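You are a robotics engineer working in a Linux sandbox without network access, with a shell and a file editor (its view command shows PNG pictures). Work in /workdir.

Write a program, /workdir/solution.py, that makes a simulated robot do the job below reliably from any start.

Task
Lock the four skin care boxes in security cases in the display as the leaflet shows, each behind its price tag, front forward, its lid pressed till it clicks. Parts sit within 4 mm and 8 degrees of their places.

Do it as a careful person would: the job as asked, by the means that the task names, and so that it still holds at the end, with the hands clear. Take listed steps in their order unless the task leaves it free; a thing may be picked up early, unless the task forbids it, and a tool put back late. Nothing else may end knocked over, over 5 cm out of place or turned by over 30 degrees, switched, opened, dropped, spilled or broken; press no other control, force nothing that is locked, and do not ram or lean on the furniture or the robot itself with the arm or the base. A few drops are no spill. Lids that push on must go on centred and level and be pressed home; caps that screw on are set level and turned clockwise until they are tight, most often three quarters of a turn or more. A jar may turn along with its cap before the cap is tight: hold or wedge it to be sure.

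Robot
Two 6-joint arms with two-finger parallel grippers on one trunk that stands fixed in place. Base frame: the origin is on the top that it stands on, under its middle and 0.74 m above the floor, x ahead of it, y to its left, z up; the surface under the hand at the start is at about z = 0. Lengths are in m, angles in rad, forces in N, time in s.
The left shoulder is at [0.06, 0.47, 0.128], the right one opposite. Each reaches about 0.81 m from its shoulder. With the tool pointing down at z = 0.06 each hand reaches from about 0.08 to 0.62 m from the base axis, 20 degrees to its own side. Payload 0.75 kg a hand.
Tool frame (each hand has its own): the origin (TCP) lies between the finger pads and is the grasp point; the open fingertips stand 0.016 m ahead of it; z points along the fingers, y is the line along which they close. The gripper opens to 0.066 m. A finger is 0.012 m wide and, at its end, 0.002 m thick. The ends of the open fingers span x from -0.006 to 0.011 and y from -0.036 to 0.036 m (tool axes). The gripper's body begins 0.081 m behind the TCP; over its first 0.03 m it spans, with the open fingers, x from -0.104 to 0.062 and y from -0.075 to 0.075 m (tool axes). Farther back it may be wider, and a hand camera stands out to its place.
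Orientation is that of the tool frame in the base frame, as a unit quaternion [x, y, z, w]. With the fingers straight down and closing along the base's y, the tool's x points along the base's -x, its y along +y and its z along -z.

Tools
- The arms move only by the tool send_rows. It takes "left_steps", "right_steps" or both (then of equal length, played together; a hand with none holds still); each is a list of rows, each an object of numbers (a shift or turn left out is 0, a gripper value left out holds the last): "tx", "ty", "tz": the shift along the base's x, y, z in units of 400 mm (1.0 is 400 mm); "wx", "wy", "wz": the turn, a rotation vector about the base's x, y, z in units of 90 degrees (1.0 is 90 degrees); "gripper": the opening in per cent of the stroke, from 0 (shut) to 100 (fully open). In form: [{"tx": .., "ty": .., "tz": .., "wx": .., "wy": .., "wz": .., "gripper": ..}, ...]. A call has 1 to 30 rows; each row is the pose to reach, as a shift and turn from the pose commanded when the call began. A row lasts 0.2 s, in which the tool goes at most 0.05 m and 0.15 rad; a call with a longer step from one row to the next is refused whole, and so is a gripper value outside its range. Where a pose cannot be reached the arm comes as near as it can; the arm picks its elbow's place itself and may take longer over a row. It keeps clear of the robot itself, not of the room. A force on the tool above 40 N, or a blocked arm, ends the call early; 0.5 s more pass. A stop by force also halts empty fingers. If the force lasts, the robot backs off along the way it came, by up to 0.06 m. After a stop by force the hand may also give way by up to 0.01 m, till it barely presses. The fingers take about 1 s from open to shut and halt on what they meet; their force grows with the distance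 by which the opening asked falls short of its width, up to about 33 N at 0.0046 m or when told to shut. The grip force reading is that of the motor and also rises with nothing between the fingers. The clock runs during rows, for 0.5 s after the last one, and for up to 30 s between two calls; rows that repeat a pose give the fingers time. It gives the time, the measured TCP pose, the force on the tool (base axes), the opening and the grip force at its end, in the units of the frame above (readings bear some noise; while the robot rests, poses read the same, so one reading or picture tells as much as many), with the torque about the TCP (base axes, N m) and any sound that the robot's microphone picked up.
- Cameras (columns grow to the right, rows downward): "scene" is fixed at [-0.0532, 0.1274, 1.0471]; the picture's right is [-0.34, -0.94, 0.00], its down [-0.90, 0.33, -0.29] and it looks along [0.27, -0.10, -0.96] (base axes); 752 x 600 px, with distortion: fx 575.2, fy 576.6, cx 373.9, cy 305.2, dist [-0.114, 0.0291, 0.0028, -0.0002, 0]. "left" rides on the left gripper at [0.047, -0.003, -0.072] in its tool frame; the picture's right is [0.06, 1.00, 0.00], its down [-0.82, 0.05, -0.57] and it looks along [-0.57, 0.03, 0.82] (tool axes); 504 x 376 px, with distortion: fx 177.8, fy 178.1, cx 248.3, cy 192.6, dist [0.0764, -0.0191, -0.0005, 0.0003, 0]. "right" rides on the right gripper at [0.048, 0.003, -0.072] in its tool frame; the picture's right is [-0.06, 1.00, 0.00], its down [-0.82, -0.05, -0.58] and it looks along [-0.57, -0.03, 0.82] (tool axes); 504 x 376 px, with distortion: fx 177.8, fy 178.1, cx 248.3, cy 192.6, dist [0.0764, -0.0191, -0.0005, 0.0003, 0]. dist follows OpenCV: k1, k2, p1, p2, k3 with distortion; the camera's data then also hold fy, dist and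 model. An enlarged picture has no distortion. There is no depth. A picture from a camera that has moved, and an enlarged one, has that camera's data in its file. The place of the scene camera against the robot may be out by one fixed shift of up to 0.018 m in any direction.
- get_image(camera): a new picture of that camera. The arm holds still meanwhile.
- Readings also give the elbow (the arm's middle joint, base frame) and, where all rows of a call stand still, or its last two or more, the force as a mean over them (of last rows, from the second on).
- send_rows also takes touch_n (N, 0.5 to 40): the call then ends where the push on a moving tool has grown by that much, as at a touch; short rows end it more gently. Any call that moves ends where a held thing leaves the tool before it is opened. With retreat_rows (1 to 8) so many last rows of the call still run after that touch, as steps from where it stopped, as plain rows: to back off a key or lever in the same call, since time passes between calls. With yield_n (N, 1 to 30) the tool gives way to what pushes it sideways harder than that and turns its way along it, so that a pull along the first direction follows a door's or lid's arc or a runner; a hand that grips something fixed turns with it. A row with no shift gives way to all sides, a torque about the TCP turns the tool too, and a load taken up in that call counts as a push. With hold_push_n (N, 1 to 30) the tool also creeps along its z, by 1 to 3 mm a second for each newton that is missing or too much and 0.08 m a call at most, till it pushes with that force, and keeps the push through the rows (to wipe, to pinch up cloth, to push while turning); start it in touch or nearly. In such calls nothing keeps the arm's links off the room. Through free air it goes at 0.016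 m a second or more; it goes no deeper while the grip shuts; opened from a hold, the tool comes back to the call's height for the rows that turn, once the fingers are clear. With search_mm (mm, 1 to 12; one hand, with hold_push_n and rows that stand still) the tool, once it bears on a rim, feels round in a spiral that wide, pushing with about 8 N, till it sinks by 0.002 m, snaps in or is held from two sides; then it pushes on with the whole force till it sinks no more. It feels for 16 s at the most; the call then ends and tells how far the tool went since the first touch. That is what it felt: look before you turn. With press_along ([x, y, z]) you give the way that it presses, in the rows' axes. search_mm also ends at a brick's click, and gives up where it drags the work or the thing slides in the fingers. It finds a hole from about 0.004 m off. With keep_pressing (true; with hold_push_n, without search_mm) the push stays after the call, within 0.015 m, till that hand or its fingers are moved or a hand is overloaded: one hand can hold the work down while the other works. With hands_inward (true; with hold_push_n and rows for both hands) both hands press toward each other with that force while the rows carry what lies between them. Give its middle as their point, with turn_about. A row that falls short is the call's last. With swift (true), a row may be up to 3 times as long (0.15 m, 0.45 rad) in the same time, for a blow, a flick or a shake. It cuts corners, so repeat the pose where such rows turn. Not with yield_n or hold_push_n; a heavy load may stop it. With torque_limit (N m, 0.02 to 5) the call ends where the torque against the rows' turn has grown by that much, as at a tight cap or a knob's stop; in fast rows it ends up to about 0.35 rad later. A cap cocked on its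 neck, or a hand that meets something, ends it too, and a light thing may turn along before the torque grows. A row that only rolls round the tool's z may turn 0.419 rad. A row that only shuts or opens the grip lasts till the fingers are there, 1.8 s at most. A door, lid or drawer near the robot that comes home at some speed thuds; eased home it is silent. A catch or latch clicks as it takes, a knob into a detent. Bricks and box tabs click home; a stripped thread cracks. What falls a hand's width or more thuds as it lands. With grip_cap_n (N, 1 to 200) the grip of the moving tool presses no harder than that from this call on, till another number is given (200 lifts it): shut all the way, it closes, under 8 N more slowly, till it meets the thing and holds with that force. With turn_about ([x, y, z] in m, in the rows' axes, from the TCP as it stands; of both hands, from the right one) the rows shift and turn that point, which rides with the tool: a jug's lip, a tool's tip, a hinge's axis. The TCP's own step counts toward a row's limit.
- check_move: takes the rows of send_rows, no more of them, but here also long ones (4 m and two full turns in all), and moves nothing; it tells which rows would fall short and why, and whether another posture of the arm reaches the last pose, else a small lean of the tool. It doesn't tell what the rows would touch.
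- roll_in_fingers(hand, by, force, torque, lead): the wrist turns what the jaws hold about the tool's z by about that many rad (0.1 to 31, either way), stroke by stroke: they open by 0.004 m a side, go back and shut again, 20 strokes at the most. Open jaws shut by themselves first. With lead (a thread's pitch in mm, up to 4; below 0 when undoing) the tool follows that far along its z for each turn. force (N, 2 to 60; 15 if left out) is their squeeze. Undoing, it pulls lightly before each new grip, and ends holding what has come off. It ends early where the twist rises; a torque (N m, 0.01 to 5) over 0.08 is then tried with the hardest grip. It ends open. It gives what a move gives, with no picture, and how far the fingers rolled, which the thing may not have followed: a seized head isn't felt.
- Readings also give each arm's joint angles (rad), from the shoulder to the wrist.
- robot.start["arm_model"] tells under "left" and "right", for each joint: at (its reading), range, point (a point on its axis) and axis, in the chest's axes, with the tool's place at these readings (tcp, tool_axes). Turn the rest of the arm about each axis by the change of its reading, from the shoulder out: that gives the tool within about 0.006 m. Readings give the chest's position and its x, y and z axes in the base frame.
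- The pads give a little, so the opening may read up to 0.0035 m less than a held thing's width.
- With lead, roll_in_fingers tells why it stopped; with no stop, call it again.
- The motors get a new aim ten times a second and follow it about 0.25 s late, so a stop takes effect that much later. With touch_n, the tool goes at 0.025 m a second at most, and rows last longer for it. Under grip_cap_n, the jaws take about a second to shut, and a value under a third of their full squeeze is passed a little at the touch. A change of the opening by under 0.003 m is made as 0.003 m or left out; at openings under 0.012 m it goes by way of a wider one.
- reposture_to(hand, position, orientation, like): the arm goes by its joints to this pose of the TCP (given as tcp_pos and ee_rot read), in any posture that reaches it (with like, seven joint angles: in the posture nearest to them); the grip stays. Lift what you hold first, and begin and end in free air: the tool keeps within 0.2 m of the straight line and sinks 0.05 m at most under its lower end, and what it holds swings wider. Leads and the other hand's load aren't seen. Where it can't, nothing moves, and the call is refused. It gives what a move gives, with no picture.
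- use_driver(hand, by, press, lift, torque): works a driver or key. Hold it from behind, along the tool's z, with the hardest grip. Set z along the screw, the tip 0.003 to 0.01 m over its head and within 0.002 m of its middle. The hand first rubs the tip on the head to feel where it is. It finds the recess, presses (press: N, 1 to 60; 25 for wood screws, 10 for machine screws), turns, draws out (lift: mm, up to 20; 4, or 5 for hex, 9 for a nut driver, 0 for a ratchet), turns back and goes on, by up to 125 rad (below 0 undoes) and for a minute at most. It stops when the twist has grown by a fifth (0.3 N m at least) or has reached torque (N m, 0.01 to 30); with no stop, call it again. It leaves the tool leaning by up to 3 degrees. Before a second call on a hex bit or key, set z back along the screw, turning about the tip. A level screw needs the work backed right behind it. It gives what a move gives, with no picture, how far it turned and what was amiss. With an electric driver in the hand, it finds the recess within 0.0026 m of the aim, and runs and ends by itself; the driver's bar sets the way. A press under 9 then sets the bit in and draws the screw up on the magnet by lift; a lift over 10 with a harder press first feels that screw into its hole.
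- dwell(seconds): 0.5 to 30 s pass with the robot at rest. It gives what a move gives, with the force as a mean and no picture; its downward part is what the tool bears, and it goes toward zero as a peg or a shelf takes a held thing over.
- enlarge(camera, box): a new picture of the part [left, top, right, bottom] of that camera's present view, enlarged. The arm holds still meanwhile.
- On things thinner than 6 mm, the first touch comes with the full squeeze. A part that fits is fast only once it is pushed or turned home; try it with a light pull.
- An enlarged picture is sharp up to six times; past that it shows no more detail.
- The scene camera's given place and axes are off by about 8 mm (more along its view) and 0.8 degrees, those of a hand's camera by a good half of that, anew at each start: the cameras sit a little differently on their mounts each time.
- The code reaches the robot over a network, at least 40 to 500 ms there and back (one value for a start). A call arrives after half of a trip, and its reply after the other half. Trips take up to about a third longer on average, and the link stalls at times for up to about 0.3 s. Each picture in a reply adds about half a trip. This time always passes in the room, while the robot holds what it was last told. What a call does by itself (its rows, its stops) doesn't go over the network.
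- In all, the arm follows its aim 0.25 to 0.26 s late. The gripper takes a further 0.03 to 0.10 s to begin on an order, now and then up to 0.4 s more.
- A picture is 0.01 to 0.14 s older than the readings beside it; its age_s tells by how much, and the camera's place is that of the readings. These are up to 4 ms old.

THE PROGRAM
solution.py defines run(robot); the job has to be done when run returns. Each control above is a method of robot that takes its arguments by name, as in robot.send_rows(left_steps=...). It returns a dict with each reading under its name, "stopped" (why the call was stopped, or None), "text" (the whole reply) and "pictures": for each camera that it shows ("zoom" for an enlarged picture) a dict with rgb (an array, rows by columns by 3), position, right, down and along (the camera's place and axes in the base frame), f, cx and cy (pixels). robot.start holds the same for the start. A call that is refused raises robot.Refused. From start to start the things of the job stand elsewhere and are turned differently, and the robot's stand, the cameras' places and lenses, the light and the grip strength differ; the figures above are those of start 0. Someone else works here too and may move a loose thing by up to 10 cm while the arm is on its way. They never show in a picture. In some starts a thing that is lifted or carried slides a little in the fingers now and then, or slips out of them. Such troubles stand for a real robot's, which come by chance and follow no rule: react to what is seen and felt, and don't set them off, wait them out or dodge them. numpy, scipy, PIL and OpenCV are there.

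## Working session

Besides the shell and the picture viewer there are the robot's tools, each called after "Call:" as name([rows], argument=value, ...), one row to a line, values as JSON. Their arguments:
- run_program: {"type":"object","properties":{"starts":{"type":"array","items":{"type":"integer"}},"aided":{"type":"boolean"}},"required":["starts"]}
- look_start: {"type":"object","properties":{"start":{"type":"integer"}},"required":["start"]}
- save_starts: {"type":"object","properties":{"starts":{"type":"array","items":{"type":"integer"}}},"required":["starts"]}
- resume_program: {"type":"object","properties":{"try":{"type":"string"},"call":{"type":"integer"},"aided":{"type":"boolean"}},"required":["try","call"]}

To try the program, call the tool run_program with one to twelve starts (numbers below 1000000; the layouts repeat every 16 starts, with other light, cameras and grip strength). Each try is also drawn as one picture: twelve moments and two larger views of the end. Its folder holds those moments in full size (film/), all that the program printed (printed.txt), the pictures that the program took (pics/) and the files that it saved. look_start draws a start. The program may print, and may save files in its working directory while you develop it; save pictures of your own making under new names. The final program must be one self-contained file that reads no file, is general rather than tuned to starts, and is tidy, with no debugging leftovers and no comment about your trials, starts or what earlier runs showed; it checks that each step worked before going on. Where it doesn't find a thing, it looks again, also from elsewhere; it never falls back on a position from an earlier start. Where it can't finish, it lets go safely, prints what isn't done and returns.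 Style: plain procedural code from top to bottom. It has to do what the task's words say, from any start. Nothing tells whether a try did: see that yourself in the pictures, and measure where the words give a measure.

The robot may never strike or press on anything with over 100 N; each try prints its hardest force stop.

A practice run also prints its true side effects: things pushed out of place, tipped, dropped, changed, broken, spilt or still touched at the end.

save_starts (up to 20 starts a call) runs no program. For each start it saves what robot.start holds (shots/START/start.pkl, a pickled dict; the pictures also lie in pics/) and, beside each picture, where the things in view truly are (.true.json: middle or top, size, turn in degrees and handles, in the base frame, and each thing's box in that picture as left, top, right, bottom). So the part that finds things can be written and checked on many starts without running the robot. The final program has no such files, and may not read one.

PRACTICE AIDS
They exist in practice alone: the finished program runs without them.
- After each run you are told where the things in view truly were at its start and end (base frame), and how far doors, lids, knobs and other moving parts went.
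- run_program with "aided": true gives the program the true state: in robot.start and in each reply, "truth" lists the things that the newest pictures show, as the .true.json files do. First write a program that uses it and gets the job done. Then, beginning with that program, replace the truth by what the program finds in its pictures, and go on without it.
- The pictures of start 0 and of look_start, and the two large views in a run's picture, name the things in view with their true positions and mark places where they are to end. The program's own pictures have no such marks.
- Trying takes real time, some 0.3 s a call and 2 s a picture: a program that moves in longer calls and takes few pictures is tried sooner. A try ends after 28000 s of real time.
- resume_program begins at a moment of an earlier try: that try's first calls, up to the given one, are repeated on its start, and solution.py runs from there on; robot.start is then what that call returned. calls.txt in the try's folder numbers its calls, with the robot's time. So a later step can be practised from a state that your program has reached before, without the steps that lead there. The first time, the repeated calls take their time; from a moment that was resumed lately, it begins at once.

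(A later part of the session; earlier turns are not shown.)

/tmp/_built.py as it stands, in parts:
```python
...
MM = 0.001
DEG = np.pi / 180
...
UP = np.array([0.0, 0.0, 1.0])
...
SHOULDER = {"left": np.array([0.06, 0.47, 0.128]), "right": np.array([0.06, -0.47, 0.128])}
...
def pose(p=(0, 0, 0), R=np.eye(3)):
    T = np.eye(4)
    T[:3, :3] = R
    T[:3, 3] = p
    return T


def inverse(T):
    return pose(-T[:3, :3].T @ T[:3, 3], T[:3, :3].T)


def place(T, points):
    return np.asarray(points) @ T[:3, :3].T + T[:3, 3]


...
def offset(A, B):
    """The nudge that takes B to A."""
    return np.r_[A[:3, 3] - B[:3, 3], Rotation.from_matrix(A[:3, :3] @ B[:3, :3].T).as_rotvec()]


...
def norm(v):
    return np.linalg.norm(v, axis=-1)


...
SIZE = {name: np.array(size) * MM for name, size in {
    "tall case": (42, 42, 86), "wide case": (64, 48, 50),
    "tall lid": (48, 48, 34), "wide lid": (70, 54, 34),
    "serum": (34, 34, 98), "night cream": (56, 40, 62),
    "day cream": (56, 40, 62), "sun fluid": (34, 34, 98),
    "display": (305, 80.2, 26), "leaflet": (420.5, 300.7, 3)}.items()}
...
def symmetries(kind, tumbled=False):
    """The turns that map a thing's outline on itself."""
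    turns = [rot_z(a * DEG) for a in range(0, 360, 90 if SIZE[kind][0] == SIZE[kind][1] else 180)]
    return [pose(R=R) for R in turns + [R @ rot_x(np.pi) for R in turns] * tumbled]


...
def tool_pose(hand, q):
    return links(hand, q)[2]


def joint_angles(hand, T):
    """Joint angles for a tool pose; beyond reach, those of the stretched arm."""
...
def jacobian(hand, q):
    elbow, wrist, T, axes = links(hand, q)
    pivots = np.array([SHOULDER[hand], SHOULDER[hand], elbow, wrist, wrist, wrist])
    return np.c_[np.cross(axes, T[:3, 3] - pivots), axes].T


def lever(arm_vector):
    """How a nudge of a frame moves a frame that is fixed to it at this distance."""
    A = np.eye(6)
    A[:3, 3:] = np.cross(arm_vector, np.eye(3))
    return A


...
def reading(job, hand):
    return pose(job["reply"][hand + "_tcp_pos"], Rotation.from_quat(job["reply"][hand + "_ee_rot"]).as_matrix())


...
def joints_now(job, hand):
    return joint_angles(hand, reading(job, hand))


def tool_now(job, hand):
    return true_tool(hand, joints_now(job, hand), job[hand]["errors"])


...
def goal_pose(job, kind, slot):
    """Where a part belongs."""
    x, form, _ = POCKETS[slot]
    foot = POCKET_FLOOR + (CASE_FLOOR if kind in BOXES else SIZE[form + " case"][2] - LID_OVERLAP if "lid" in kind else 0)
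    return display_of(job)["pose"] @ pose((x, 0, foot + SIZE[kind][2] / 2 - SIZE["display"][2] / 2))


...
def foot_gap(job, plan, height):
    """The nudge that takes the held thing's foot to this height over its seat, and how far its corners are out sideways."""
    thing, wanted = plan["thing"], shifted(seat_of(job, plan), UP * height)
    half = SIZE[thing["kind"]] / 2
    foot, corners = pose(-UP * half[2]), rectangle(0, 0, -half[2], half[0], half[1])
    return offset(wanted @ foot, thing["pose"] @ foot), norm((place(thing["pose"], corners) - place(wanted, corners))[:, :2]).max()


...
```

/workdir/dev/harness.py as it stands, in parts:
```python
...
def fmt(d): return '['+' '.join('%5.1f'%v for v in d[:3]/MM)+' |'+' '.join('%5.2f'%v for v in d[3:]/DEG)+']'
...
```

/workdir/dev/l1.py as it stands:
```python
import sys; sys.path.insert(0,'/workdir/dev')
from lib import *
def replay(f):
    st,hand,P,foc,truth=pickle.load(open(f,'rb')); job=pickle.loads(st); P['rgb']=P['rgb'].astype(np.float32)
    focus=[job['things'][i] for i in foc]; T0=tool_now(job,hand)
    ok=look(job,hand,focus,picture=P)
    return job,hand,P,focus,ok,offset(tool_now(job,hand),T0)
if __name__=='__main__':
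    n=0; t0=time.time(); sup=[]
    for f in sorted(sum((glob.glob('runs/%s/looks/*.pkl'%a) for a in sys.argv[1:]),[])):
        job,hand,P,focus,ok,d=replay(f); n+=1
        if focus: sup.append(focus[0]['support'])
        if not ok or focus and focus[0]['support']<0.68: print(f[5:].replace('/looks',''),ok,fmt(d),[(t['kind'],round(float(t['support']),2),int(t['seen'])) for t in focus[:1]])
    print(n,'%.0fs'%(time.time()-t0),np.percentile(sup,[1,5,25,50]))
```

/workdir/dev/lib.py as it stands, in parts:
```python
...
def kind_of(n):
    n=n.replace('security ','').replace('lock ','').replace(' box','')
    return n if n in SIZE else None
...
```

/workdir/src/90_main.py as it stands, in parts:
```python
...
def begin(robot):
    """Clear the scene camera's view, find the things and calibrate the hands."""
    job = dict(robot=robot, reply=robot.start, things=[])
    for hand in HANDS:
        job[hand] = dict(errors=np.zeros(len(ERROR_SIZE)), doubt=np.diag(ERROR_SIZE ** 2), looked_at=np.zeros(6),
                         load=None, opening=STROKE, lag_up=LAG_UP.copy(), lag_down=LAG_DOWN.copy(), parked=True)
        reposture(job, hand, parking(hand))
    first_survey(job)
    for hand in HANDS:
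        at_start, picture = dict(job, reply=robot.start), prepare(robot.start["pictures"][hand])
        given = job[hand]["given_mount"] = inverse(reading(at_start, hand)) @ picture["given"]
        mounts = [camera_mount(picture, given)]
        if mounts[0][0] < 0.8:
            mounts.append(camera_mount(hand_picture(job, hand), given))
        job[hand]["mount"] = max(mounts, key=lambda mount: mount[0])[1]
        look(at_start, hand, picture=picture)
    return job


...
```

View /workdir/view/f1.png

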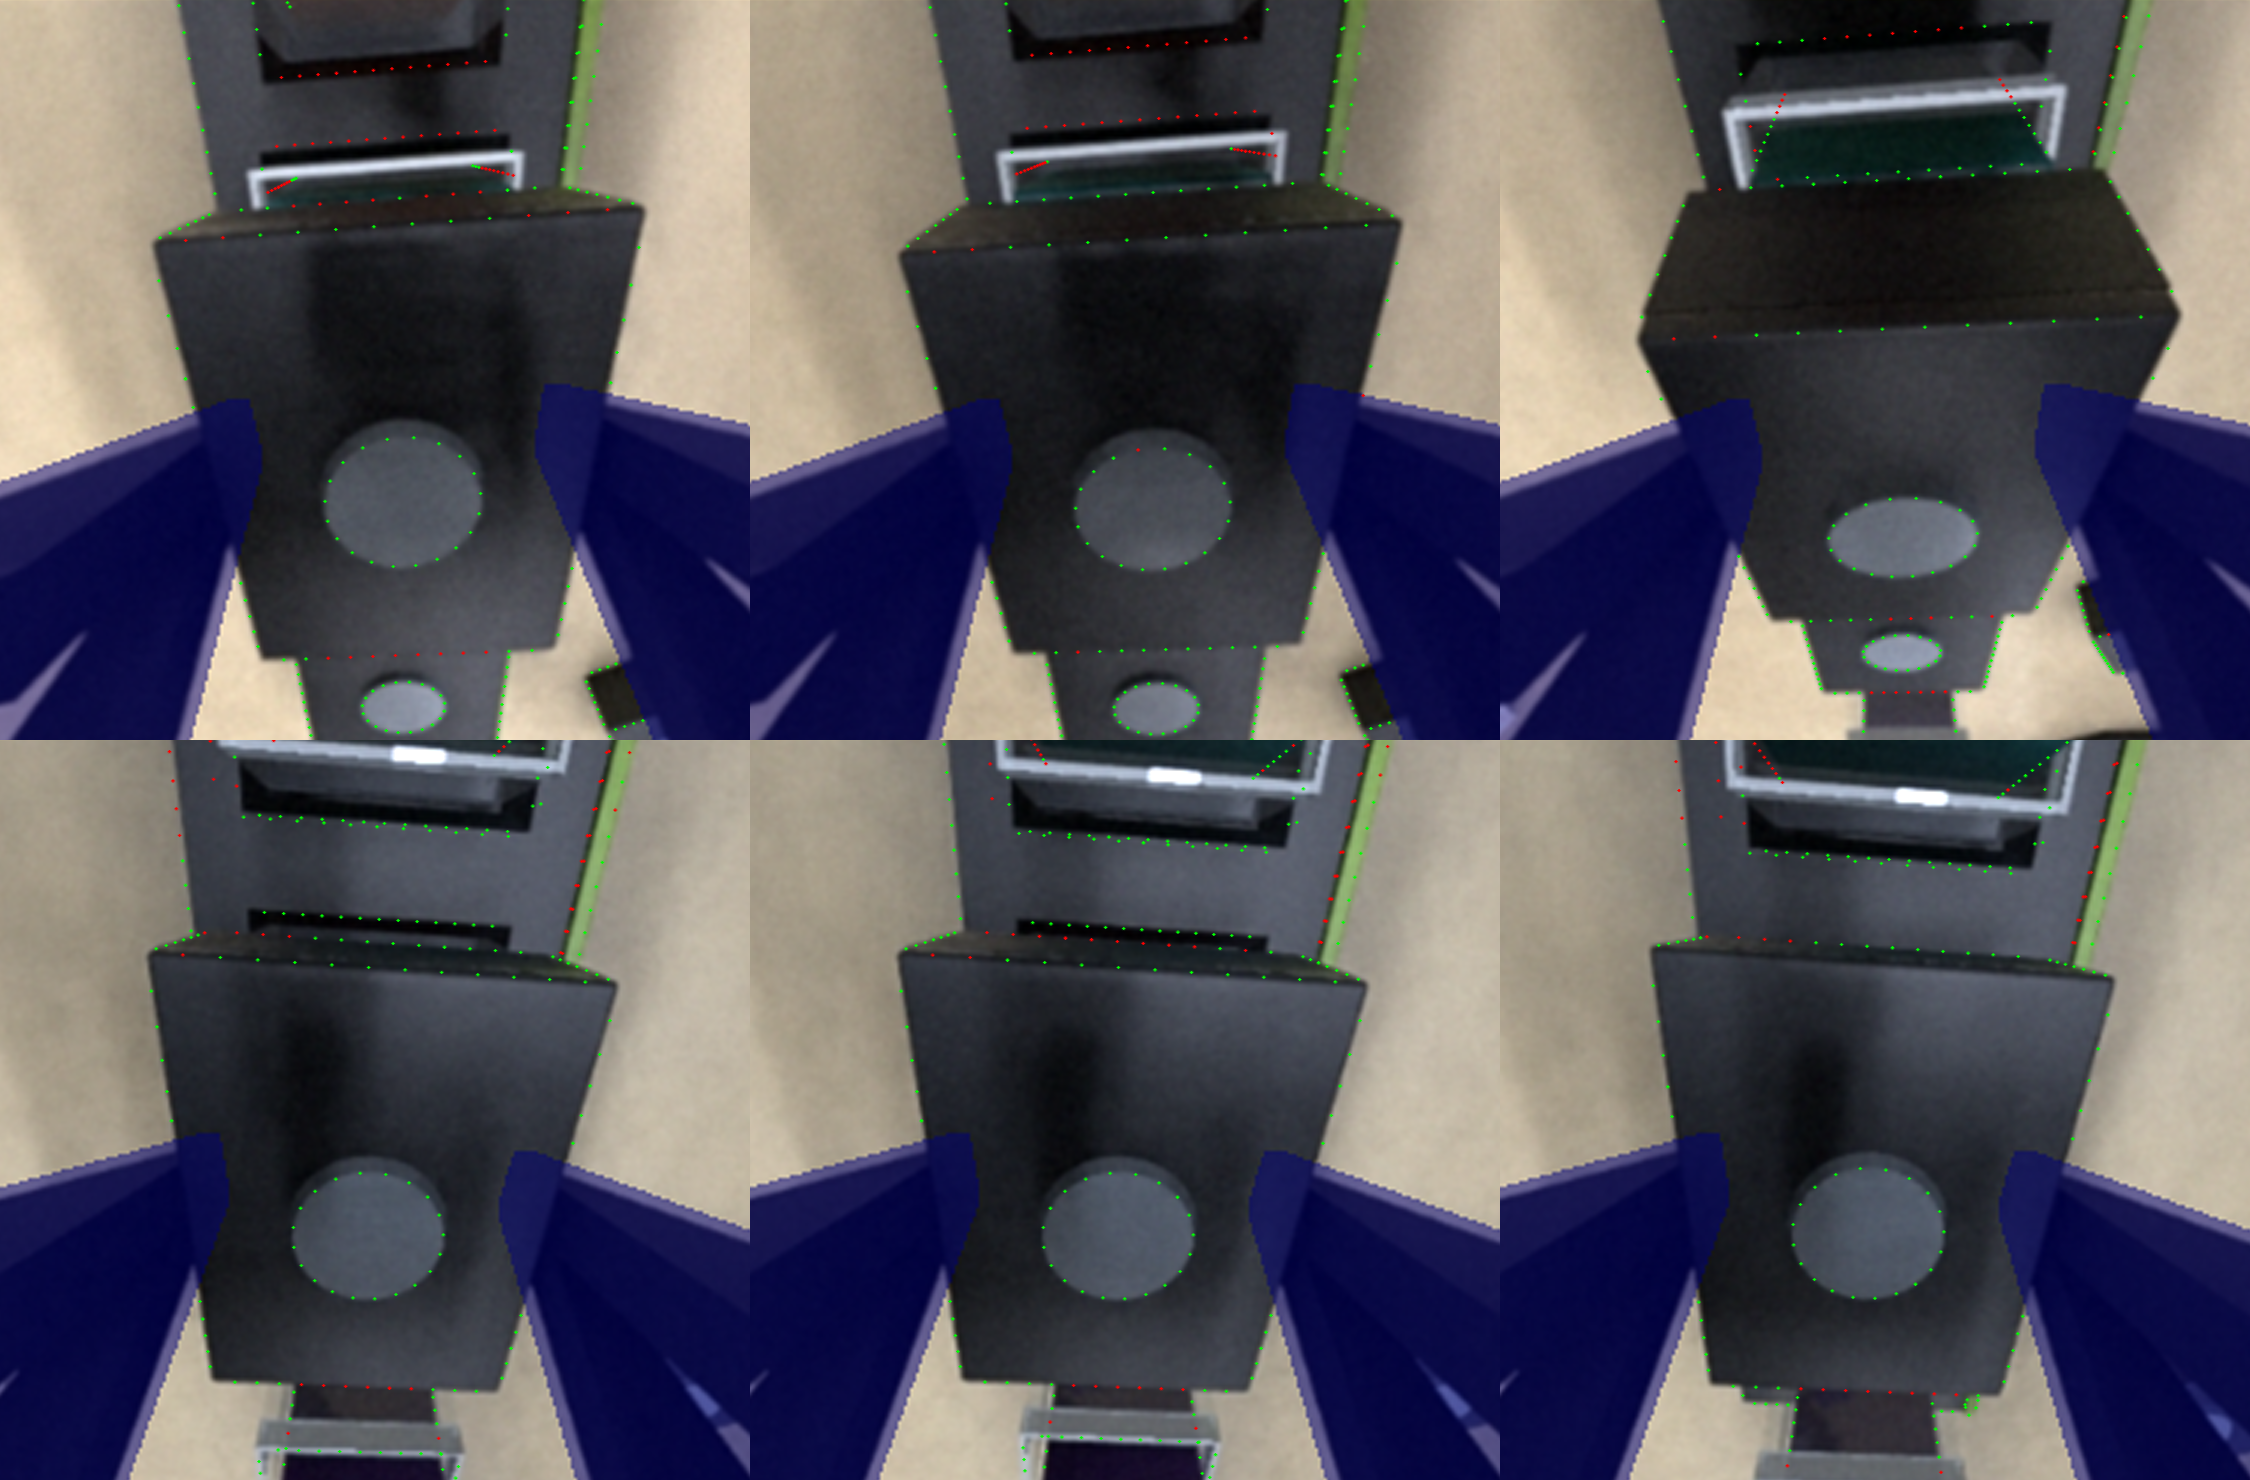

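```bash
cd /workdir && python - <<'E'
import sys; sys.path.insert(0,'dev')
from lib import *
prev={}
for n in range(20,142):
    st,hand,P,foc,truth=pickle.load(open('/workdir/runs/019_start34/looks/%03d.pkl'%n,'rb')); job=pickle.loads(st)
    out=[]
    for i,t in enumerate(job['things']):
        if t.get('slot') is not None and not t.get('held'):
            p=t['pose'][:3,3]
            if i not in prev or norm(prev[i]-p)>0.0012: out.append('%s%d %s sd%s'%(t['kind'],t['slot'],np.round(p/MM,1),np.round(np.sqrt(np.diag(t['cov'])[:2])/MM,1))); prev[i]=p
    if out: print(n-1,hand,*out)
print([(goal_pose(job,'wide case',s)[:3,3]) for s in range(4)])
E
grep -E "L13[5-9]|L14[01]" runs/019_start34/log.txt | sed 's/  */ /g' | cut -c1-250
```

```text
19 right wide case1 [265.6  53.1  33.3] sd[0.5 0.6] wide case2 [265.7 -34.2  33.1] sd[0.5 0.5]
23 right tall case3 [ 265.4 -107.9   51. ] sd[1.2 1.2]
24 left tall case3 [ 266.  -109.3   51. ] sd[0.5 0.5]
28 left wide case1 [265.5  54.1  32.7] sd[0.5 0.5]
31 left tall case0 [265.3 126.9  51.1] sd[1.2 1.2]
40 left tall case0 [266.4 126.1  51.2] sd[0.5 0.5]
47 left tall case3 [ 266.2 -108.1   51.1] sd[0.5 0.6]
51 left day cream2 [265.9 -32.1  42. ] sd[1.2 1.2] wide case2 [265.9 -32.1  32.6] sd[0.5 0.5]
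52 right day cream2 [265.6 -33.3  42. ] sd[0.5 0.6]
56 right wide case2 [265.8 -30.3  32.6] sd[0.6 0.5]
60 right night cream1 [266.   52.3  42. ] sd[1.2 1.2] wide case1 [266.   52.3  32.5] sd[0.5 0.5]
61 left night cream1 [265.1  53.3  42. ] sd[0.5 0.5]
65 right day cream2 [265.9 -34.7  41.9] sd[0.5 0.5]
77 right tall case0 [267.1 126.6  52.2] sd[0.6 0.8]
78 right sun fluid3 [ 265.3 -109.8   60. ] sd[1.2 1.2] tall case3 [ 265.3 -109.8   51.4] sd[0.5 0.5]
80 right sun fluid3 [ 266.2 -108.9   60.1] sd[0.5 0.5]
83 right day cream2 [266.1 -36.2  42. ] sd[0.6 0.6]
90 left serum0 [266.8 127.7  60.1] sd[1.2 1.2]
91 left serum0 [265.  128.2  60. ] sd[0.5 0.5] sun fluid3 [ 267.3 -109.5   60.5] sd[0.5 0.8] tall case0 [265.8 128.2  51.8] sd[0.5 0.5]
95 left wide case2 [266.4 -28.1  32.5] sd[0.5 0.5]
96 left tall case0 [265.6 127.   51.3] sd[0.5 0.6]
99 left serum0 [264.6 129.5  60. ] sd[0.5 0.6]
126 left wide case2 [265.8 -27.1  32.1] sd[0.5 0.5]
134 left wide lid1 [266.2  52.4  67. ] sd[1.2 1.2]
138 right tall case0 [264.4 126.3  51.6] sd[0.5 0.7] tall case3 [ 265.7 -108.5   51.2] sd[0.5 0.6]
[array([0.265, 0.127, 0.033]), array([0.265, 0.054, 0.033]), array([ 0.265, -0.035,  0.033]), array([ 0.265, -0.108,  0.033])]
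 L135 #396 t=508 l ok 0.1s arm[ -0.3 0.0 -0.3 | 0.26 0.15 0.16] d:0.97/132 s:0.75/39 dc:0.81/8 wl:0.62/82 tc:1.00/17 wc:1.00/19
 L136 #402 t=521 r ok 0.1s arm[ 0.4 -0.5 -0.6 | 0.14 -0.05 0.08] d:0.78/47 sf:0.64/11 wl:0.79/6 tl:1.00/10 wl:0.85/82 wc:1.00/3
 L137 #404 t=523 r ok 0.1s arm[ -0.1 0.1 -0.3 | 0.02 -0.27 0.04] d:0.78/39 dc:0.00/4 sf:0.14/7 tl:1.00/9 wl:0.96/80
 L138 #407 t=530 r ok 0.6s arm[ -0.0 0.2 0.2 | 0.07 0.22 -0.03] inhand[ -1.1 -0.0 0.1 |-0.20 0.22 -0.37] goal[ -0.2 -9.4 34.4 |-0.33 0.42 0.30] d:0.90/63 s:0.92/27 sf:0.64/12 wl:0.85/38 tl:0.96/15 tc:0.76/13 tc:1.00/10 *wl:0.77/74
 L139 #409 t=532 r ok 0.1s arm[ -0.2 -0.3 0.0 |-0.00 -0.01 -0.03] inhand[ 0.0 -0.0 0.0 |-0.00 -0.06 -0.03] goal[ 0.4 -2.1 25.0 |-0.28 0.08 0.30] d:0.95/59 s:0.92/29 dc:0.70/5 wl:0.86/42 tl:1.00/13 tc:0.77/14 *wl:0.80/74
 L140 #411 t=534 r ok 0.1s arm[ 0.0 0.1 0.1 |-0.03 -0.02 0.02] inhand[ -0.1 -0.0 -0.1 | 0.01 2.47 0.16] goal[ 0.5 -1.6 22.1 |-2.66 -0.16 0.17] d:0.98/56 s:0.90/30 dc:0.56/6 wl:0.86/44 tl:0.97/13 tc:0.77/14 *wl:0.93/73
 L141 #413 t=535 r ok 0.1s arm[ 0.0 -0.1 -0.0 | 0.02 -0.01 -0.03] inhand[ -0.0 0.1 -0.0 |-0.37 1.08 0.31] goal[ 1.0 0.4 21.9 |-3.12 0.01 -0.16] d:0.96/53 s:0.90/29 dc:0.06/6 wl:0.85/42 tl:0.97/10 tc:0.77/14 *wl:0.93/75
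```

```bash
cd /workdir && cat dev/k6.py; python dev/k6.py 019_start34 314 336 | cut -c1-200
```

```text
exec(open('/workdir/dev/lib.py').read())
run,a,b=sys.argv[1],int(sys.argv[2]),int(sys.argv[3])
m=pickle.load(open('/workdir/runs/%s/moves.pkl'%run,'rb')); cmd={}; lastq={}
for n,name,kw,r in m:
    if name=='reposture_to': cmd[kw['hand']]=pose(kw['position'],Rotation.from_quat(kw['orientation']).as_matrix()); continue
    for h in HANDS:
        if h+'_steps' in kw:
            s=kw[h+'_steps'][-1]; old=joint_angles(h,cmd[h])
            cmd[h]=nudged(cmd[h],np.array([s.get(k,0) for k in("tx","ty","tz","wx","wy","wz")])*np.repeat([0.4,np.pi/2],3))
            q=joint_angles(h,reading(dict(reply=r),h)); c=joint_angles(h,cmd[h]); f=lambda v:' '.join('%5.0f'%x for x in v*1000)
            if a<=n<=b: print(n,h[0],len(kw[h+'_steps']),'dcmd',f(c-old),'| moved',f(q-lastq.get(h,q)),'| lag',f(c-q),'| F',np.round(r[h+'_force']).astype(int),q[[1,2,4]].round(2))
            lastq[h]=q
315 l 4 dcmd    -1    55    17    -0   -36    -4 | moved    -1    14    19    -0   -33    -0 | lag    -0    -3    -1     0     1    -1 | F [ 0 -1  2] [0.4  1.44 1.32]
317 l 3 dcmd     2     1     7     1   -12     1 | moved    -1     6     1     1    -3    -3 | lag     3    -9     6     0    -8     2 | F [0 0 1] [0.41 1.45 1.32]
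319 l 2 dcmd     2     0    -0    -0     0    -0 | moved     1     0     1     0    -1     4 | lag     3    -9     4    -0    -6    -2 | F [ 0 -1  2] [0.41 1.45 1.32]
321 l 2 dcmd     2     0     0    -1    -1     4 | moved     0     1    -1     1     3     0 | lag     4   -10     6    -2   -10     2 | F [0 0 1] [0.41 1.45 1.32]
323 l 2 dcmd     2     0     0    -2    -3     1 | moved     1    -1     2    -2    -2     2 | lag     5    -9     4    -2   -11     1 | F [-3  1  0] [0.41 1.45 1.32]
325 l 2 dcmd     1     0     0    -1    -4     0 | moved     0    -1     2    -0    -8    -1 | lag     6    -9     1    -3    -7     2 | F [ 0 -1  1] [0.41 1.45 1.31]
327 l 2 dcmd     0    -0     0     0    11    -0 | moved     1     2     5    -1     1     0 | lag     4   -11    -3    -2     4     1 | F [ 1 -3  4] [0.41 1.45 1.31]
329 l 3 dcmd    -0   -42   -14     0     1     1 | moved     2    -9    -1    -1     1     4 | lag     2   -44   -16    -1     3    -1 | F [ 0  0 -4] [0.4  1.45 1.31]
331 l 2 dcmd    -1     0     0    -1   -17    -1 | moved     0    -1    -5    -1   -11    -1 | lag     1   -43   -11    -1    -2    -2 | F [ 0 -1 -3] [0.4  1.45 1.3 ]
333 l 2 dcmd    -1     0     0     5    17    -1 | moved    -1    -2     1     3     7    -3 | lag     1   -41   -12     2     8     1 | F [ 1 -3 -2] [0.4  1.45 1.31]
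335 l 2 dcmd    -1     0     0    -1     4     0 | moved     0    -1    -1     0     1     0 | lag    -1   -40   -11     1    10     0 | F [ 2 -4 -2] [0.4  1.45 1.31]
```

```bash
cd /workdir && cat > dev/m1.py <<'E'
import sys; sys.path.insert(0,'/workdir/dev')
from lib import *
# believed and true offsets of parts in slots
for r in sorted(sum((glob.glob('runs/'+a) for a in sys.argv[1:]),[])):
    worst={}; tr={}
    for f in sorted(glob.glob(r+'/looks/*.pkl')):
        st,hand,P,foc,truth=pickle.load(open(f,'rb')); job=pickle.loads(st)
        if not truth or not any(t['kind']=='display' for t in job['things']): continue
        for t in job['things']:
            if t.get('slot') is not None and not t.get('held') and 'lid' not in t['kind']:
                same=[u for u in truth if kind_of(u['name'])==t['kind'] and norm(np.array(u['centre'])-t['pose'][:3,3])<0.02]
                if same:
                    e=(t['pose'][:3,3]-same[0]['centre'])/MM; k=('c' if 'case' in t['kind'] else 'b')+str(t['slot'])
                    if norm(e[:2])>=norm(worst.get(k,np.zeros(3))[:2]): worst[k]=e
                    tr[k]=(np.array(same[0]['centre'])-goal_pose(job,t['kind'],t['slot'])[:3,3])/MM
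    print(r[5:],'worst',' '.join('%s(%.0f,%.0f)'%(k,*worst[k][:2]) for k in sorted(worst)),'| true',' '.join('%s(%.1f,%.1f)'%(k,*tr[k][:2]) for k in sorted(tr)))
E
python dev/m1.py '018*' '019*'
```

```text
018_start32 worst b0(-1,0) b1(-2,0) b2(0,-1) b3(-3,-2) c0(-2,0) c1(-2,-0) c2(-1,-1) c3(-0,3) | true b0(0.1,0.9) b1(1.0,0.1) b2(0.0,2.4) b3(3.0,1.7) c0(0.1,-0.1) c1(2.0,0.1) c2(1.0,1.4) c3(2.0,0.7)
019_start33 worst b0(1,3) b1(-1,2) b2(0,2) b3(2,-2) c0(1,3) c1(0,2) c2(0,2) c3(1,-2) | true b0(-1.4,-3.6) b1(0.5,-2.3) b2(1.5,-0.0) b3(0.4,-0.8) c0(-1.4,-2.6) c1(-0.5,-1.3) c2(0.5,-0.0) c3(-0.6,-0.8)
019_start34 worst b0(-2,4) b1(2,-1) b2(1,4) b3(2,-2) c0(-1,-2) c1(1,-1) c2(-0,8) c3(0,-2) | true b0(0.7,-0.9) b1(1.7,0.4) b2(-0.3,-1.3) b3(-1.4,-0.1) c0(0.7,0.1) c1(0.7,0.4) c2(0.7,-0.3) c3(-0.4,0.9)
019_start35 worst b0(1,3) b1(0,-2) b3(0,-4) c0(0,2) c1(0,-1) c2(-1,-2) c3(-1,-2) | true b0(1.0,0.6) b1(-1.0,0.8) b3(0.2,1.4) c0(1.0,0.6) c1(-1.0,0.8) c2(0.1,1.1) c3(1.2,1.4)
019_start36 worst b0(-0,-1) b2(1,-2) b3(1,-2) c0(1,1) c2(2,-1) c3(1,2) | true b0(1.8,0.1) b2(-0.3,0.6) b3(-1.3,-0.1) c0(0.7,-0.9) c2(-1.3,-0.4) c3(-1.3,-0.1)
019_start37 worst b0(-3,1) b1(-2,1) b2(-2,-2) b3(-0,-2) c0(-2,0) c1(0,-2) c2(-2,1) c3(0,2) | true b0(2.7,-0.2) b1(-0.3,0.0) b2(2.6,-0.7) b3(1.6,0.6) c0(1.7,0.8) c1(-0.3,1.0) c2(1.6,-0.7) c3(1.6,1.6)
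019_start38 worst b0(1,1) b2(0,-2) b3(2,-2) c0(1,-0) c2(1,-1) c3(-1,-2) | true b0(-0.3,0.0) b2(0.8,2.6) b3(-2.2,0.8) c0(-0.3,1.0) c2(-0.2,1.6) c3(-1.2,0.8)
019_start39 worst b1(-1,-1) b2(-0,-2) c0(1,-2) c1(1,-2) c2(-2,-2) c3(-1,-2) | true b1(0.2,1.8) b2(0.2,2.1) c0(-0.7,1.6) c1(-0.8,1.8) c2(0.2,2.1) c3(1.1,2.4)
019_start40 worst b0(-1,-0) b1(-2,-2) b2(-3,-0) b3(-3,-2) c0(20,-0) c1(-2,-2) c2(-3,-1) c3(-2,5) | true b0(101.0,-3.3) b1(1.3,0.9) b2(0.8,-1.8) b3(2.1,-0.5) c0(-9.0,-1.3) c1(1.3,0.9) c2(0.8,-0.8) c3(2.1,0.5)
```

```bash
cd /workdir && cat > /tmp/a.py <<'E'
import sys; sys.path.insert(0,'/workdir/dev')
from l1 import *
for n in range(99,109):
    job,hand,P,focus,ok,d=replay('runs/019_start34/looks/%03d.pkl'%n)
    load=job[hand]['load']; goals=[goal_pose(job,load['kind'],1)@S for S in symmetries(load['kind'])]
    plan=dict(thing=load,slot=1,hand=hand,goal=min(goals,key=lambda g:norm(offset(g,load['pose'])[3:])))
    gap,side=foot_gap(job,plan,13*MM)
    q,free=joints_now(job,hand),[0,3,4,5]
    foot = place(load["pose"], -UP * SIZE[load["kind"]][2] / 2)
    J = lever(foot - tool_now(job, hand)[:3, 3]) @ jacobian(hand, q)
    allowed = np.array([0.3 * MM, 0.3 * MM, 5 * MM, 0.8 * DEG, 0.8 * DEG, 0.4 * DEG])
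    dq=np.linalg.lstsq(J[:, free] / allowed[:, None], gap / allowed, rcond=None)[0]
    print(n,fmt(gap),'%.1f'%(side/MM),dq*1000,fmt(J[:,free]@dq),q*1000,job[hand]['lag_up']*1000,job[hand]['lag_down']*1000)
E
python /tmp/a.py | sed 's/  */ /g'
```

```text
99 [ -0.2 -0.2 1.0 |-0.19 -0.03 0.04] 0.3 [ 0.045 -1.312 -0.266 -0.186] [ -0.2 -0.2 0.0 |-0.05 0.06 0.03] [-1082.588 409.028 1445.239 -36.465 1318.015 -2684.763] [ 2.586 -1.956 3.728 1.042 3.282 -0.538] [ 0.741 -43.156 -12.423 0.018 -5.106 -0.501]
100 [ -0.6 -0.6 1.4 |-0.20 -0.01 0.15] 1.0 [-0.906 -1.83 -1.061 -2.977] [ -0.6 -0.6 0.0 |-0.09 0.06 0.15] [-1081.245 409.056 1446.582 -36.391 1316.741 -2680.564] [ 2.586 -1.956 3.728 1.042 3.282 -0.538] [ 2.054 -43.156 -12.423 -0.09 -5.106 -0.501]
101 [ -0.6 -0.9 1.9 |-0.31 0.02 0.18] 1.2 [-0.663 -3.12 -2.059 -2.92 ] [ -0.6 -0.9 0.0 |-0.18 0.09 0.18] [-1080.82 410.124 1445.239 -35.025 1319.539 -2680.554] [ 2.586 -1.956 3.728 1.042 3.282 -0.538] [ 3.267 -43.156 -12.423 -1.163 -5.106 0.551]
102 [ -0.6 -1.1 2.1 |-0.29 -0.02 0.24] 1.4 [-1.13 -2.515 -3.004 -4.458] [ -0.6 -1.1 0.0 |-0.20 0.04 0.24] [-1079.604 409.588 1447.175 -36.967 1317.584 -2678.765] [ 2.586 -1.956 3.728 1.042 3.282 -0.538] [ 4.122 -43.156 -12.423 -1.553 -8.046 0.745]
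103 [ -1.4 0.1 2.4 | 0.09 0.14 0.10] 1.5 [-1.88 -1.745 3.117 -3.266] [ -1.4 0.1 0.0 | 0.12 0.17 0.10] [-1079.255 409.007 1449.369 -37.086 1309.616 -2679.599] [ 2.586 -1.956 3.728 1.042 3.282 -0.538] [ 4.88 -43.156 -12.423 -2.159 -7.295 1.316]
104 [ -0.8 -2.1 4.8 |-0.41 -0.22 0.03] 2.2 [-3.517 -0.544 -6.381 -3.712] [ -0.8 -2.1 -0.0 |-0.32 -0.15 0.03] [-1077.826 411.433 1454.01 -37.655 1310.831 -2679.353] [ 2.586 -1.956 3.728 1.042 3.456 -0.538] [ 4.684 -43.156 -12.423 -2.127 -7.295 1.404]
105 [ -1.6 -1.8 0.2 | 0.04 0.07 0.17] 2.6 [-4.585 -1.075 -3.67 -7.154] [ -1.6 -1.8 -0.0 |-0.19 -0.05 0.17] [-1075.629 402.221 1453.334 -38.933 1311.973 -2675.57 ] [ 2.586 -1.956 3.728 1.042 3.388 -0.538] [ 3.354 -42.165 -14.323 -2.127 -7.295 0.173]
106 [ -3.5 2.0 -1.9 | 1.19 0.53 0.00] 4.1 [-5.538 2.05 14.895 -6.761] [ -3.5 2.0 -0.0 | 0.81 0.32 0.00] [-1075.306 401.057 1448.421 -39.95 1300.987 -2676.323] [ 2.586 -1.956 3.728 1.042 3.388 -0.538] [ 2.246 -42.165 -14.323 -2.127 -4.859 -0.713]
107 [ -3.2 0.4 -2.7 | 0.67 0.44 -0.01] 3.2 [-5.142 -1.04 7.857 -4.944] [ -3.2 0.4 0.0 | 0.38 0.27 -0.01] [-1075.945 398.64 1449.132 -37.188 1307.639 -2679.244] [ 2.586 -1.956 3.728 1.435 5.795 -0.538] [ 1.392 -42.165 -14.323 -2.127 -4.859 -0.062]
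108 [ -3.2 0.3 -3.2 | 0.68 0.42 -0.05] 3.3 [-5.567 -0.625 7.554 -4.891] [ -3.2 0.3 0.0 | 0.37 0.24 -0.04] [-1075.65 398.036 1448.363 -37.17 1309.022 -2679.004] [ 2.586 -1.956 3.728 1.435 8.099 -0.538] [ 0.282 -42.165 -14.323 -2.127 -4.859 0.147]
```

```bash
cd /workdir && cat > /tmp/a.py <<'E'
import sys; sys.path.insert(0,'/workdir/dev')
from lib import *
for r in ('34','33','37'):
  D={'left':[],'right':[]}
  for f in sorted(glob.glob('runs/019_start%s/looks/*.pkl'%r))[2:]:
    st,hand,P,foc,truth=pickle.load(open(f,'rb')); job=pickle.loads(st)
    T=P['given']@inverse(job[hand]['given_mount'])
    d=(joint_angles(hand,T)-joints_now(job,hand))*1000; D[hand].append(np.r_[d,offset(T,reading(job,hand))*1000])
    if r=='34' and 99<=int(f[-7:-4])<=103: print(f[-7:-4],d,offset(T,reading(job,hand))*1000,job['reply'][hand+'_ee_rot'],job['reply'][hand+'_tcp_pos'],job['reply'][hand+'_joint angles'])
  for h in D: print(r,h,'median',np.median(D[h],axis=0).round(1),'\n   sd',np.std(D[h],axis=0).round(1))
print(P['given'])
E
python /tmp/a.py | sed 's/  */ /g'; cat start0/pics/000_left.json
```

```text
099 [ 5.4 -0.358 1.631 1.528 -3.787 5.602] [ 2.6 1.005 -0.329 -1.753 -2.458 -0.495] [0.721, -0.692, -0.02, 0.012] [0.2678, 0.0637, 0.096] [1.082, 0.41, 0.0, 1.445, 0.037, 1.318, 2.683]
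100 [ 5.455 -0.078 1.095 1.185 -2.675 4.428] [ 2.523 1.057 -0.297 -1.107 -1.765 0.79 ] [0.72, -0.693, -0.02, 0.012] [0.2683, 0.0641, 0.0956] [1.08, 0.41, 0.0, 1.445, 0.037, 1.318, 2.679]
101 [ 5.616 -1.176 3.801 -0.485 -6.04 5.145] [ 2.28 0.993 -0.569 -3.428 -1.197 0.818] [0.72, -0.693, -0.021, 0.011] [0.2686, 0.0645, 0.0955] [1.08, 0.41, 0.0, 1.445, 0.037, 1.316, 2.679]
102 [ 4.552 -0.354 2.367 1.369 -4.18 3.793] [ 2.163 0.934 -0.541 -1.438 -2.177 0.521] [0.72, -0.693, -0.021, 0.012] [0.2687, 0.0647, 0.0952] [1.08, 0.41, 0.0, 1.447, 0.037, 1.316, 2.677]
103 [ 4.735 1.49 -0.712 0.947 -2.31 2.278] [ 2.377 0.546 -0.498 -1.004 -1.533 2.272] [0.721, -0.693, -0.018, 0.013] [0.2693, 0.0639, 0.0948] [1.079, 0.412, 0.0, 1.447, 0.038, 1.311, 2.681]
34 left median [ 4.5 0.5 0.4 1.1 -3. 3.5 2.2 0.8 -0.3 -1. -1.8 0.8] 
 sd [2.1 4.2 6.7 1. 2.2 2.2 1.3 0.8 0.2 1.5 0.8 0.8]
34 right median [-1.5 -2.2 4.3 -1.4 -2.9 -0.7 0.4 -1.4 -0.3 -0.3 -1.3 -0.5] 
 sd [1.6 2.9 4.7 1.2 1.8 1.9 0.8 0.8 0.2 1.3 1.2 0.8]
33 left median [ 3.2 1.2 -2. 0.4 0.4 3.4 1.6 0.4 0. 0.2 -0.5 -0.5] 
 sd [1.3 1.7 2.6 1.6 1.5 1.4 0.6 0.8 0.2 1.5 1. 0.9]
33 right median [ 1.9 -3.5 3.5 -0.1 0. 0.8 -1.3 -0.7 0.1 -0.9 0.2 1.2] 
 sd [2.4 1.9 3.2 1.7 2.2 2.8 0.5 0.4 0.2 0.9 1. 0.9]
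37 left median [-2.4 -5.2 7. -1.7 -2.4 -1.1 -2. 0.4 0. -1.7 0.6 -0.2] 
 sd [2.5 2.5 3.7 1.6 2.8 2.3 0.9 0.6 0.2 1.3 1.2 0.7]
37 right median [-3.4 -0.7 2.3 2.8 -1.8 -3.9 1.1 -0.5 -0.2 1.8 1.7 -0.1] 
 sd [3.1 3.9 6.6 2.5 4. 3.9 0.5 1. 0.2 2.2 1.7 0.8]
[[ 0.999 0.038 -0.007 0.262]
 [ 0.026 -0.801 -0.598 0.229]
 [-0.029 0.597 -0.802 0.234]
 [ 0. 0. 0. 1. ]]
{"position": [0.325, 0.1919, 0.291], "right": [-0.0607, 0.9981, 0.0089], "down": [0.8238, 0.0451, 0.5651], "along": [0.5636, 0.0417, -0.825], "f": 177.8, "cx": 248.3, "cy": 192.6, "fy": 178.1, "dist": [0.0764, -0.0191, -0.0005, 0.0003, 0], "model": "radial", "age_s": 0.088}
```

```bash
cd /workdir && cat > /tmp/a.py <<'E'
import sys; sys.path.insert(0,'/workdir/dev')
from lib import *
for r in ('34','37'):
  D={'left':[],'right':[]}
  for f in sorted(glob.glob('runs/019_start%s/looks/*.pkl'%r)):
    st,hand,P,foc,truth=pickle.load(open(f,'rb')); job=pickle.loads(st)
    M=inverse(reading(job,hand))@P['given']
    d=offset(M@inverse(job[hand]['given_mount']),pose())*1000; D[hand].append(np.r_[int(f[-7:-4]),d,job['reply'][hand+'_width']*1000])
  for h in D:
    A=np.array(D[h]); print(r,h,'median',np.median(A[:,1:7],axis=0).round(1),'sd',np.std(A[:,1:7],axis=0).round(1))
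    if h=='left': print(A[:12].round(1))
E
python /tmp/a.py | sed 's/  */ /g'
```

```text
34 left median [-0.5 -2.2 0.2 1.5 1.5 -0.7] sd [1.1 0.8 0.2 1.5 1. 0.9]
[[ 1. 0. 0. 0. 0. 0. 0. 66.1]
 [ 3. -0.6 -1. 0.1 2.5 -0.4 -1.2 66.1]
 [ 4. -0.7 -0.8 0. 1.4 1.1 0.9 66.1]
 [ 5. -0.5 -2.2 0.3 1.7 1.1 -1. 47.3]
 [ 6. -0.8 -2.1 0.1 0.6 2.9 -0.6 47.3]
 [ 7. -0.8 -2.5 -0.1 2.3 0.1 -1.3 47.3]
 [ 8. -0.7 -2.2 0.4 2.3 1.6 -0.7 60.3]
 [25. 1.6 -0.2 0.3 -0.7 1.2 1. 60.3]
 [26. 1.2 -0. 0.1 -1.2 -1. -1.5 60.3]
 [27. 1.2 -0. 0.1 -0.2 0.5 -1.5 60.3]
 [28. -0.7 -2.3 0.4 3. 2. -1.3 41.5]
 [29. -0.7 -2.3 0.5 0.6 2.1 -0.7 41.5]]
34 right median [1.5 0. 0.2 0.4 1.1 0.4] sd [0.8 0.9 0.2 1.6 1.3 0.8]
37 left median [ 0.4 -2.1 -0. 0.7 -1.8 0.2] sd [0.7 0.9 0.2 0.8 1. 0.7]
[[ 1. -0. 0. 0. 0. 0. 0. 66. ]
 [ 3. -2.3 -0.9 -0.1 -1.4 -1.7 -0.2 66. ]
 [ 4. -2.2 -0.7 0.1 -0.8 -2.2 0.2 66. ]
 [ 5. -2. -0.7 0.1 0.1 -0.8 -0.3 66. ]
 [ 6. -2. -1. 0.2 -0.1 -1.2 1. 66. ]
 [ 7. 0.4 -2.2 0.2 1. -2.3 0. 47.2]
 [ 8. 0.4 -2.4 0.1 0.1 -1.7 -0.9 47.2]
 [ 9. 0.4 -2. 0.2 1.8 -1.5 -0.3 47.2]
 [10. 0.4 -2. 0. 0.4 -1.6 0.4 60.4]
 [27. 0.4 -1.9 0.2 1.5 -2.8 0.4 60.4]
 [28. 0.7 -1.8 0.1 1.6 -1.6 -0.2 60.4]
 [29. 0.7 -2.1 -0.1 0.4 -1.8 -0.3 60.4]]
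37 right median [ 0.8 -1.1 0.1 -1.8 -2.1 0.1] sd [0.4 0.8 0.2 1. 0.8 0.8]
```

```bash
cd /workdir && cat > /tmp/a.py <<'E'
import sys; sys.path.insert(0,'/workdir/dev')
from lib import *
for r in ('34','37','33','39'):
  D={'left':[],'right':[]}
  for f in sorted(glob.glob('runs/019_start%s/looks/*.pkl'%r)):
    st,hand,P,foc,truth=pickle.load(open(f,'rb')); job=pickle.loads(st)
    qq=np.array(job['reply'][hand+'_joint angles']); side=-np.sign(SHOULDER[hand][1]); qq=np.delete(qq,2)*[side,1,1,side,1,side]
    D[hand].append((reading(job,hand),P['given'],job[hand]['given_mount'],tool_pose(hand,qq)))
  for h in D:
    A=np.concatenate([np.c_[T[:3,:3],np.eye(3)] for T,C,_,_ in D[h]]); b=np.concatenate([C[:3,3]-T[:3,3] for T,C,_,_ in D[h]])
    x=np.linalg.lstsq(A,b,rcond=None)[0]; res=(A@x-b).reshape(-1,3)*1000
    print(r,h,'m',x[:3]*1000,'o',x[3:]*1000,'res',res.std(axis=0).round(2),'first',res[0].round(1),'mount',D[h][0][2][:3,3]*1000)
    d=np.array([offset(T,F) for T,C,_,F in D[h]])*1000; print('     reading-fk',d.mean(axis=0).round(2),d.std(axis=0).round(2))
    M=D[h][0][2]; w=np.array([offset(C@inverse(M),T)[3:] for T,C,_,F in D[h]])*1000; A=np.concatenate([np.c_[T[:3,:3],np.eye(3)] for T,C,_,_ in D[h]]); x=np.linalg.lstsq(A,w.ravel(),rcond=None)[0]; print('     rot',x.round(1),(A@x-w.ravel()).reshape(-1,3).std(axis=0).round(1))
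E
python /tmp/a.py | sed 's/  */ /g'
```

```text
34 left m [ 47.508 -2.857 -70.948] o [0.636 1.482 0.779] res [0.15 0.18 0.17] first [-0.1 -0. -0.2] mount [ 46.777 -1.323 -71.941]
 reading-fk [-0.15 0.38 0.14 0.29 -0.24 0.86] [0.27 0.26 0.34 1.42 1.09 1.2 ]
 rot [ 0.2 1.5 0.1 0.1 -1.6 0.8] [0.8 0.7 0.8]
34 right m [ 47.501 2.819 -71.585] o [ 0.911 -0.749 0.615] res [0.17 0.15 0.18] first [ 0. 0. -0.2] mount [ 46.635 2.019 -72.44 ]
 reading-fk [-0.22 -0.34 0.1 0.12 0.11 -0.83] [0.32 0.24 0.35 1.33 1.06 1.19]
 rot [-0.6 1.2 2. 0.1 -1.8 1.4] [0.9 0.7 0.8]
37 left m [ 47.488 -2.81 -71.522] o [-0.847 1.246 0.168] res [0.16 0.15 0.16] first [-0.2 0. -0.1] mount [ 48.132 -1.568 -71.823]
 reading-fk [-0.28 0.23 0.13 -0.46 -0.2 0.92] [0.33 0.27 0.29 1.23 1.1 1.05]
 rot [ 0.1 -1.8 -0. -0.4 0.7 -0.2] [0.8 0.8 0.7]
37 right m [ 47.465 2.826 -71.341] o [0.974 0.334 0.792] res [0.18 0.15 0.2 ] first [-0.4 -0.2 -0.2] mount [ 46.12 3.359 -72.361]
 reading-fk [-0.24 -0.25 0.24 0.22 -0.24 -0.33] [0.32 0.21 0.34 1.1 1.06 1.22]
 rot [-1.5 -2.3 -0.9 -0.3 0.9 -1. ] [0.7 0.8 0.8]
33 left m [ 47.467 -2.813 -71.527] o [ 1.161 -0.425 0.076] res [0.16 0.16 0.17] first [0.3 0.1 0.2] mount [ 46.566 -3.32 -71.458]
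 reading-fk [-0.16 0.27 0.17 -0.67 0.37 1.24] [0.35 0.26 0.33 1.25 0.91 1.16]
 rot [-0.7 1.6 -1. -1. -0.4 -1.5] [0.8 0.7 0.8]
33 right m [ 47.535 2.816 -71.688] o [-0.543 -0.697 0.375] res [0.17 0.18 0.2 ] first [-0.5 0. 0.1] mount [ 47.618 2.095 -71.927]
 reading-fk [-0.1 -0.28 0.11 0.79 -0.25 -0.85] [0.28 0.22 0.33 1.17 1.18 1.23]
 rot [-0.5 -0.1 -1.1 -1.1 -0.1 -0. ] [0.8 0.9 0.9]
39 left m [ 47.556 -2.858 -71.399] o [-0.772 -0.939 0.229] res [0.18 0.19 0.33] first [0. 0.1 0.1] mount [ 48.374 -3.926 -71.549]
 reading-fk [-0. 0.39 0.2 0.23 -0.62 0.9 ] [0.35 0.25 0.36 1.33 1.06 1.14]
 rot [-0.9 0.1 1.5 -0.4 0.7 1.4] [1. 0.8 0.9]
39 right m [ 47.509 2.882 -71.452] o [-0.47 0.751 0.537] res [0.21 0.17 0.31] first [ 0. -0.1 0.1] mount [ 48.024 3.688 -71.871]
 reading-fk [-0.24 -0.23 0.16 0.33 -0.27 -0.76] [0.33 0.3 0.34 1.38 0.98 1.06]
 rot [-0.3 -1.8 -0.5 -0.3 1. -0. ] [0.9 0.8 0.8]
```

```bash
cd /workdir && cat > /tmp/a.py <<'E'
import sys; sys.path.insert(0,'/workdir/dev')
from lib import *
al=[]
for r in sorted(glob.glob('runs/01[789]_*')):
  D={'left':[],'right':[]}
  for f in sorted(glob.glob(r+'/looks/*.pkl')):
    st,hand,P,foc,truth=pickle.load(open(f,'rb')); job=pickle.loads(st)
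    D[hand].append((reading(job,hand),P['given'],f,job['reply'].get('stopped')))
  for h in D:
    if len(D[h])<5: continue
    A=np.concatenate([np.c_[T[:3,:3],np.eye(3)] for T,C,_,_ in D[h]]); b=np.concatenate([C[:3,3]-T[:3,3] for T,C,_,_ in D[h]])
    x=np.linalg.lstsq(A,b,rcond=None)[0]; res=(A@x-b).reshape(-1,3)*1000
    al+=list(norm(res))
    for e,d in zip(res,D[h]):
        if norm(e)>1.2: print(d[2][5:],e.round(1),d[3])
print(len(al),np.percentile(al,[50,90,99,100]))
E
python /tmp/a.py | sed 's/  */ /g' | tail -30; ls runs/019_start34/pics | head -8; head -12 runs/019_start34/calls.txt | cut -c1-200
```

```text
019_start35/looks/122.pkl [-1. 0.2 1.5] None
019_start39/looks/072.pkl [-0.2 -0.2 1.4] None
019_start39/looks/107.pkl [ 0. -0.6 1.1] None
1764 [0.273 0.448 0.781 1.8 ]
000_left.json
000_left.png
000_right.json
000_right.png
000_scene.json
000_scene.png
004_scene.json
004_scene.png
1 3.0 s reposture_to
2 6.2 s reposture_to
3 6.3 s get_image
4 9.0 s enlarge
5 9.2 s enlarge
6 9.4 s enlarge
7 9.6 s enlarge
8 9.8 s enlarge
9 9.9 s enlarge
10 17.1 s send_rows
11 17.2 s get_image
12 19.0 s send_rows
```

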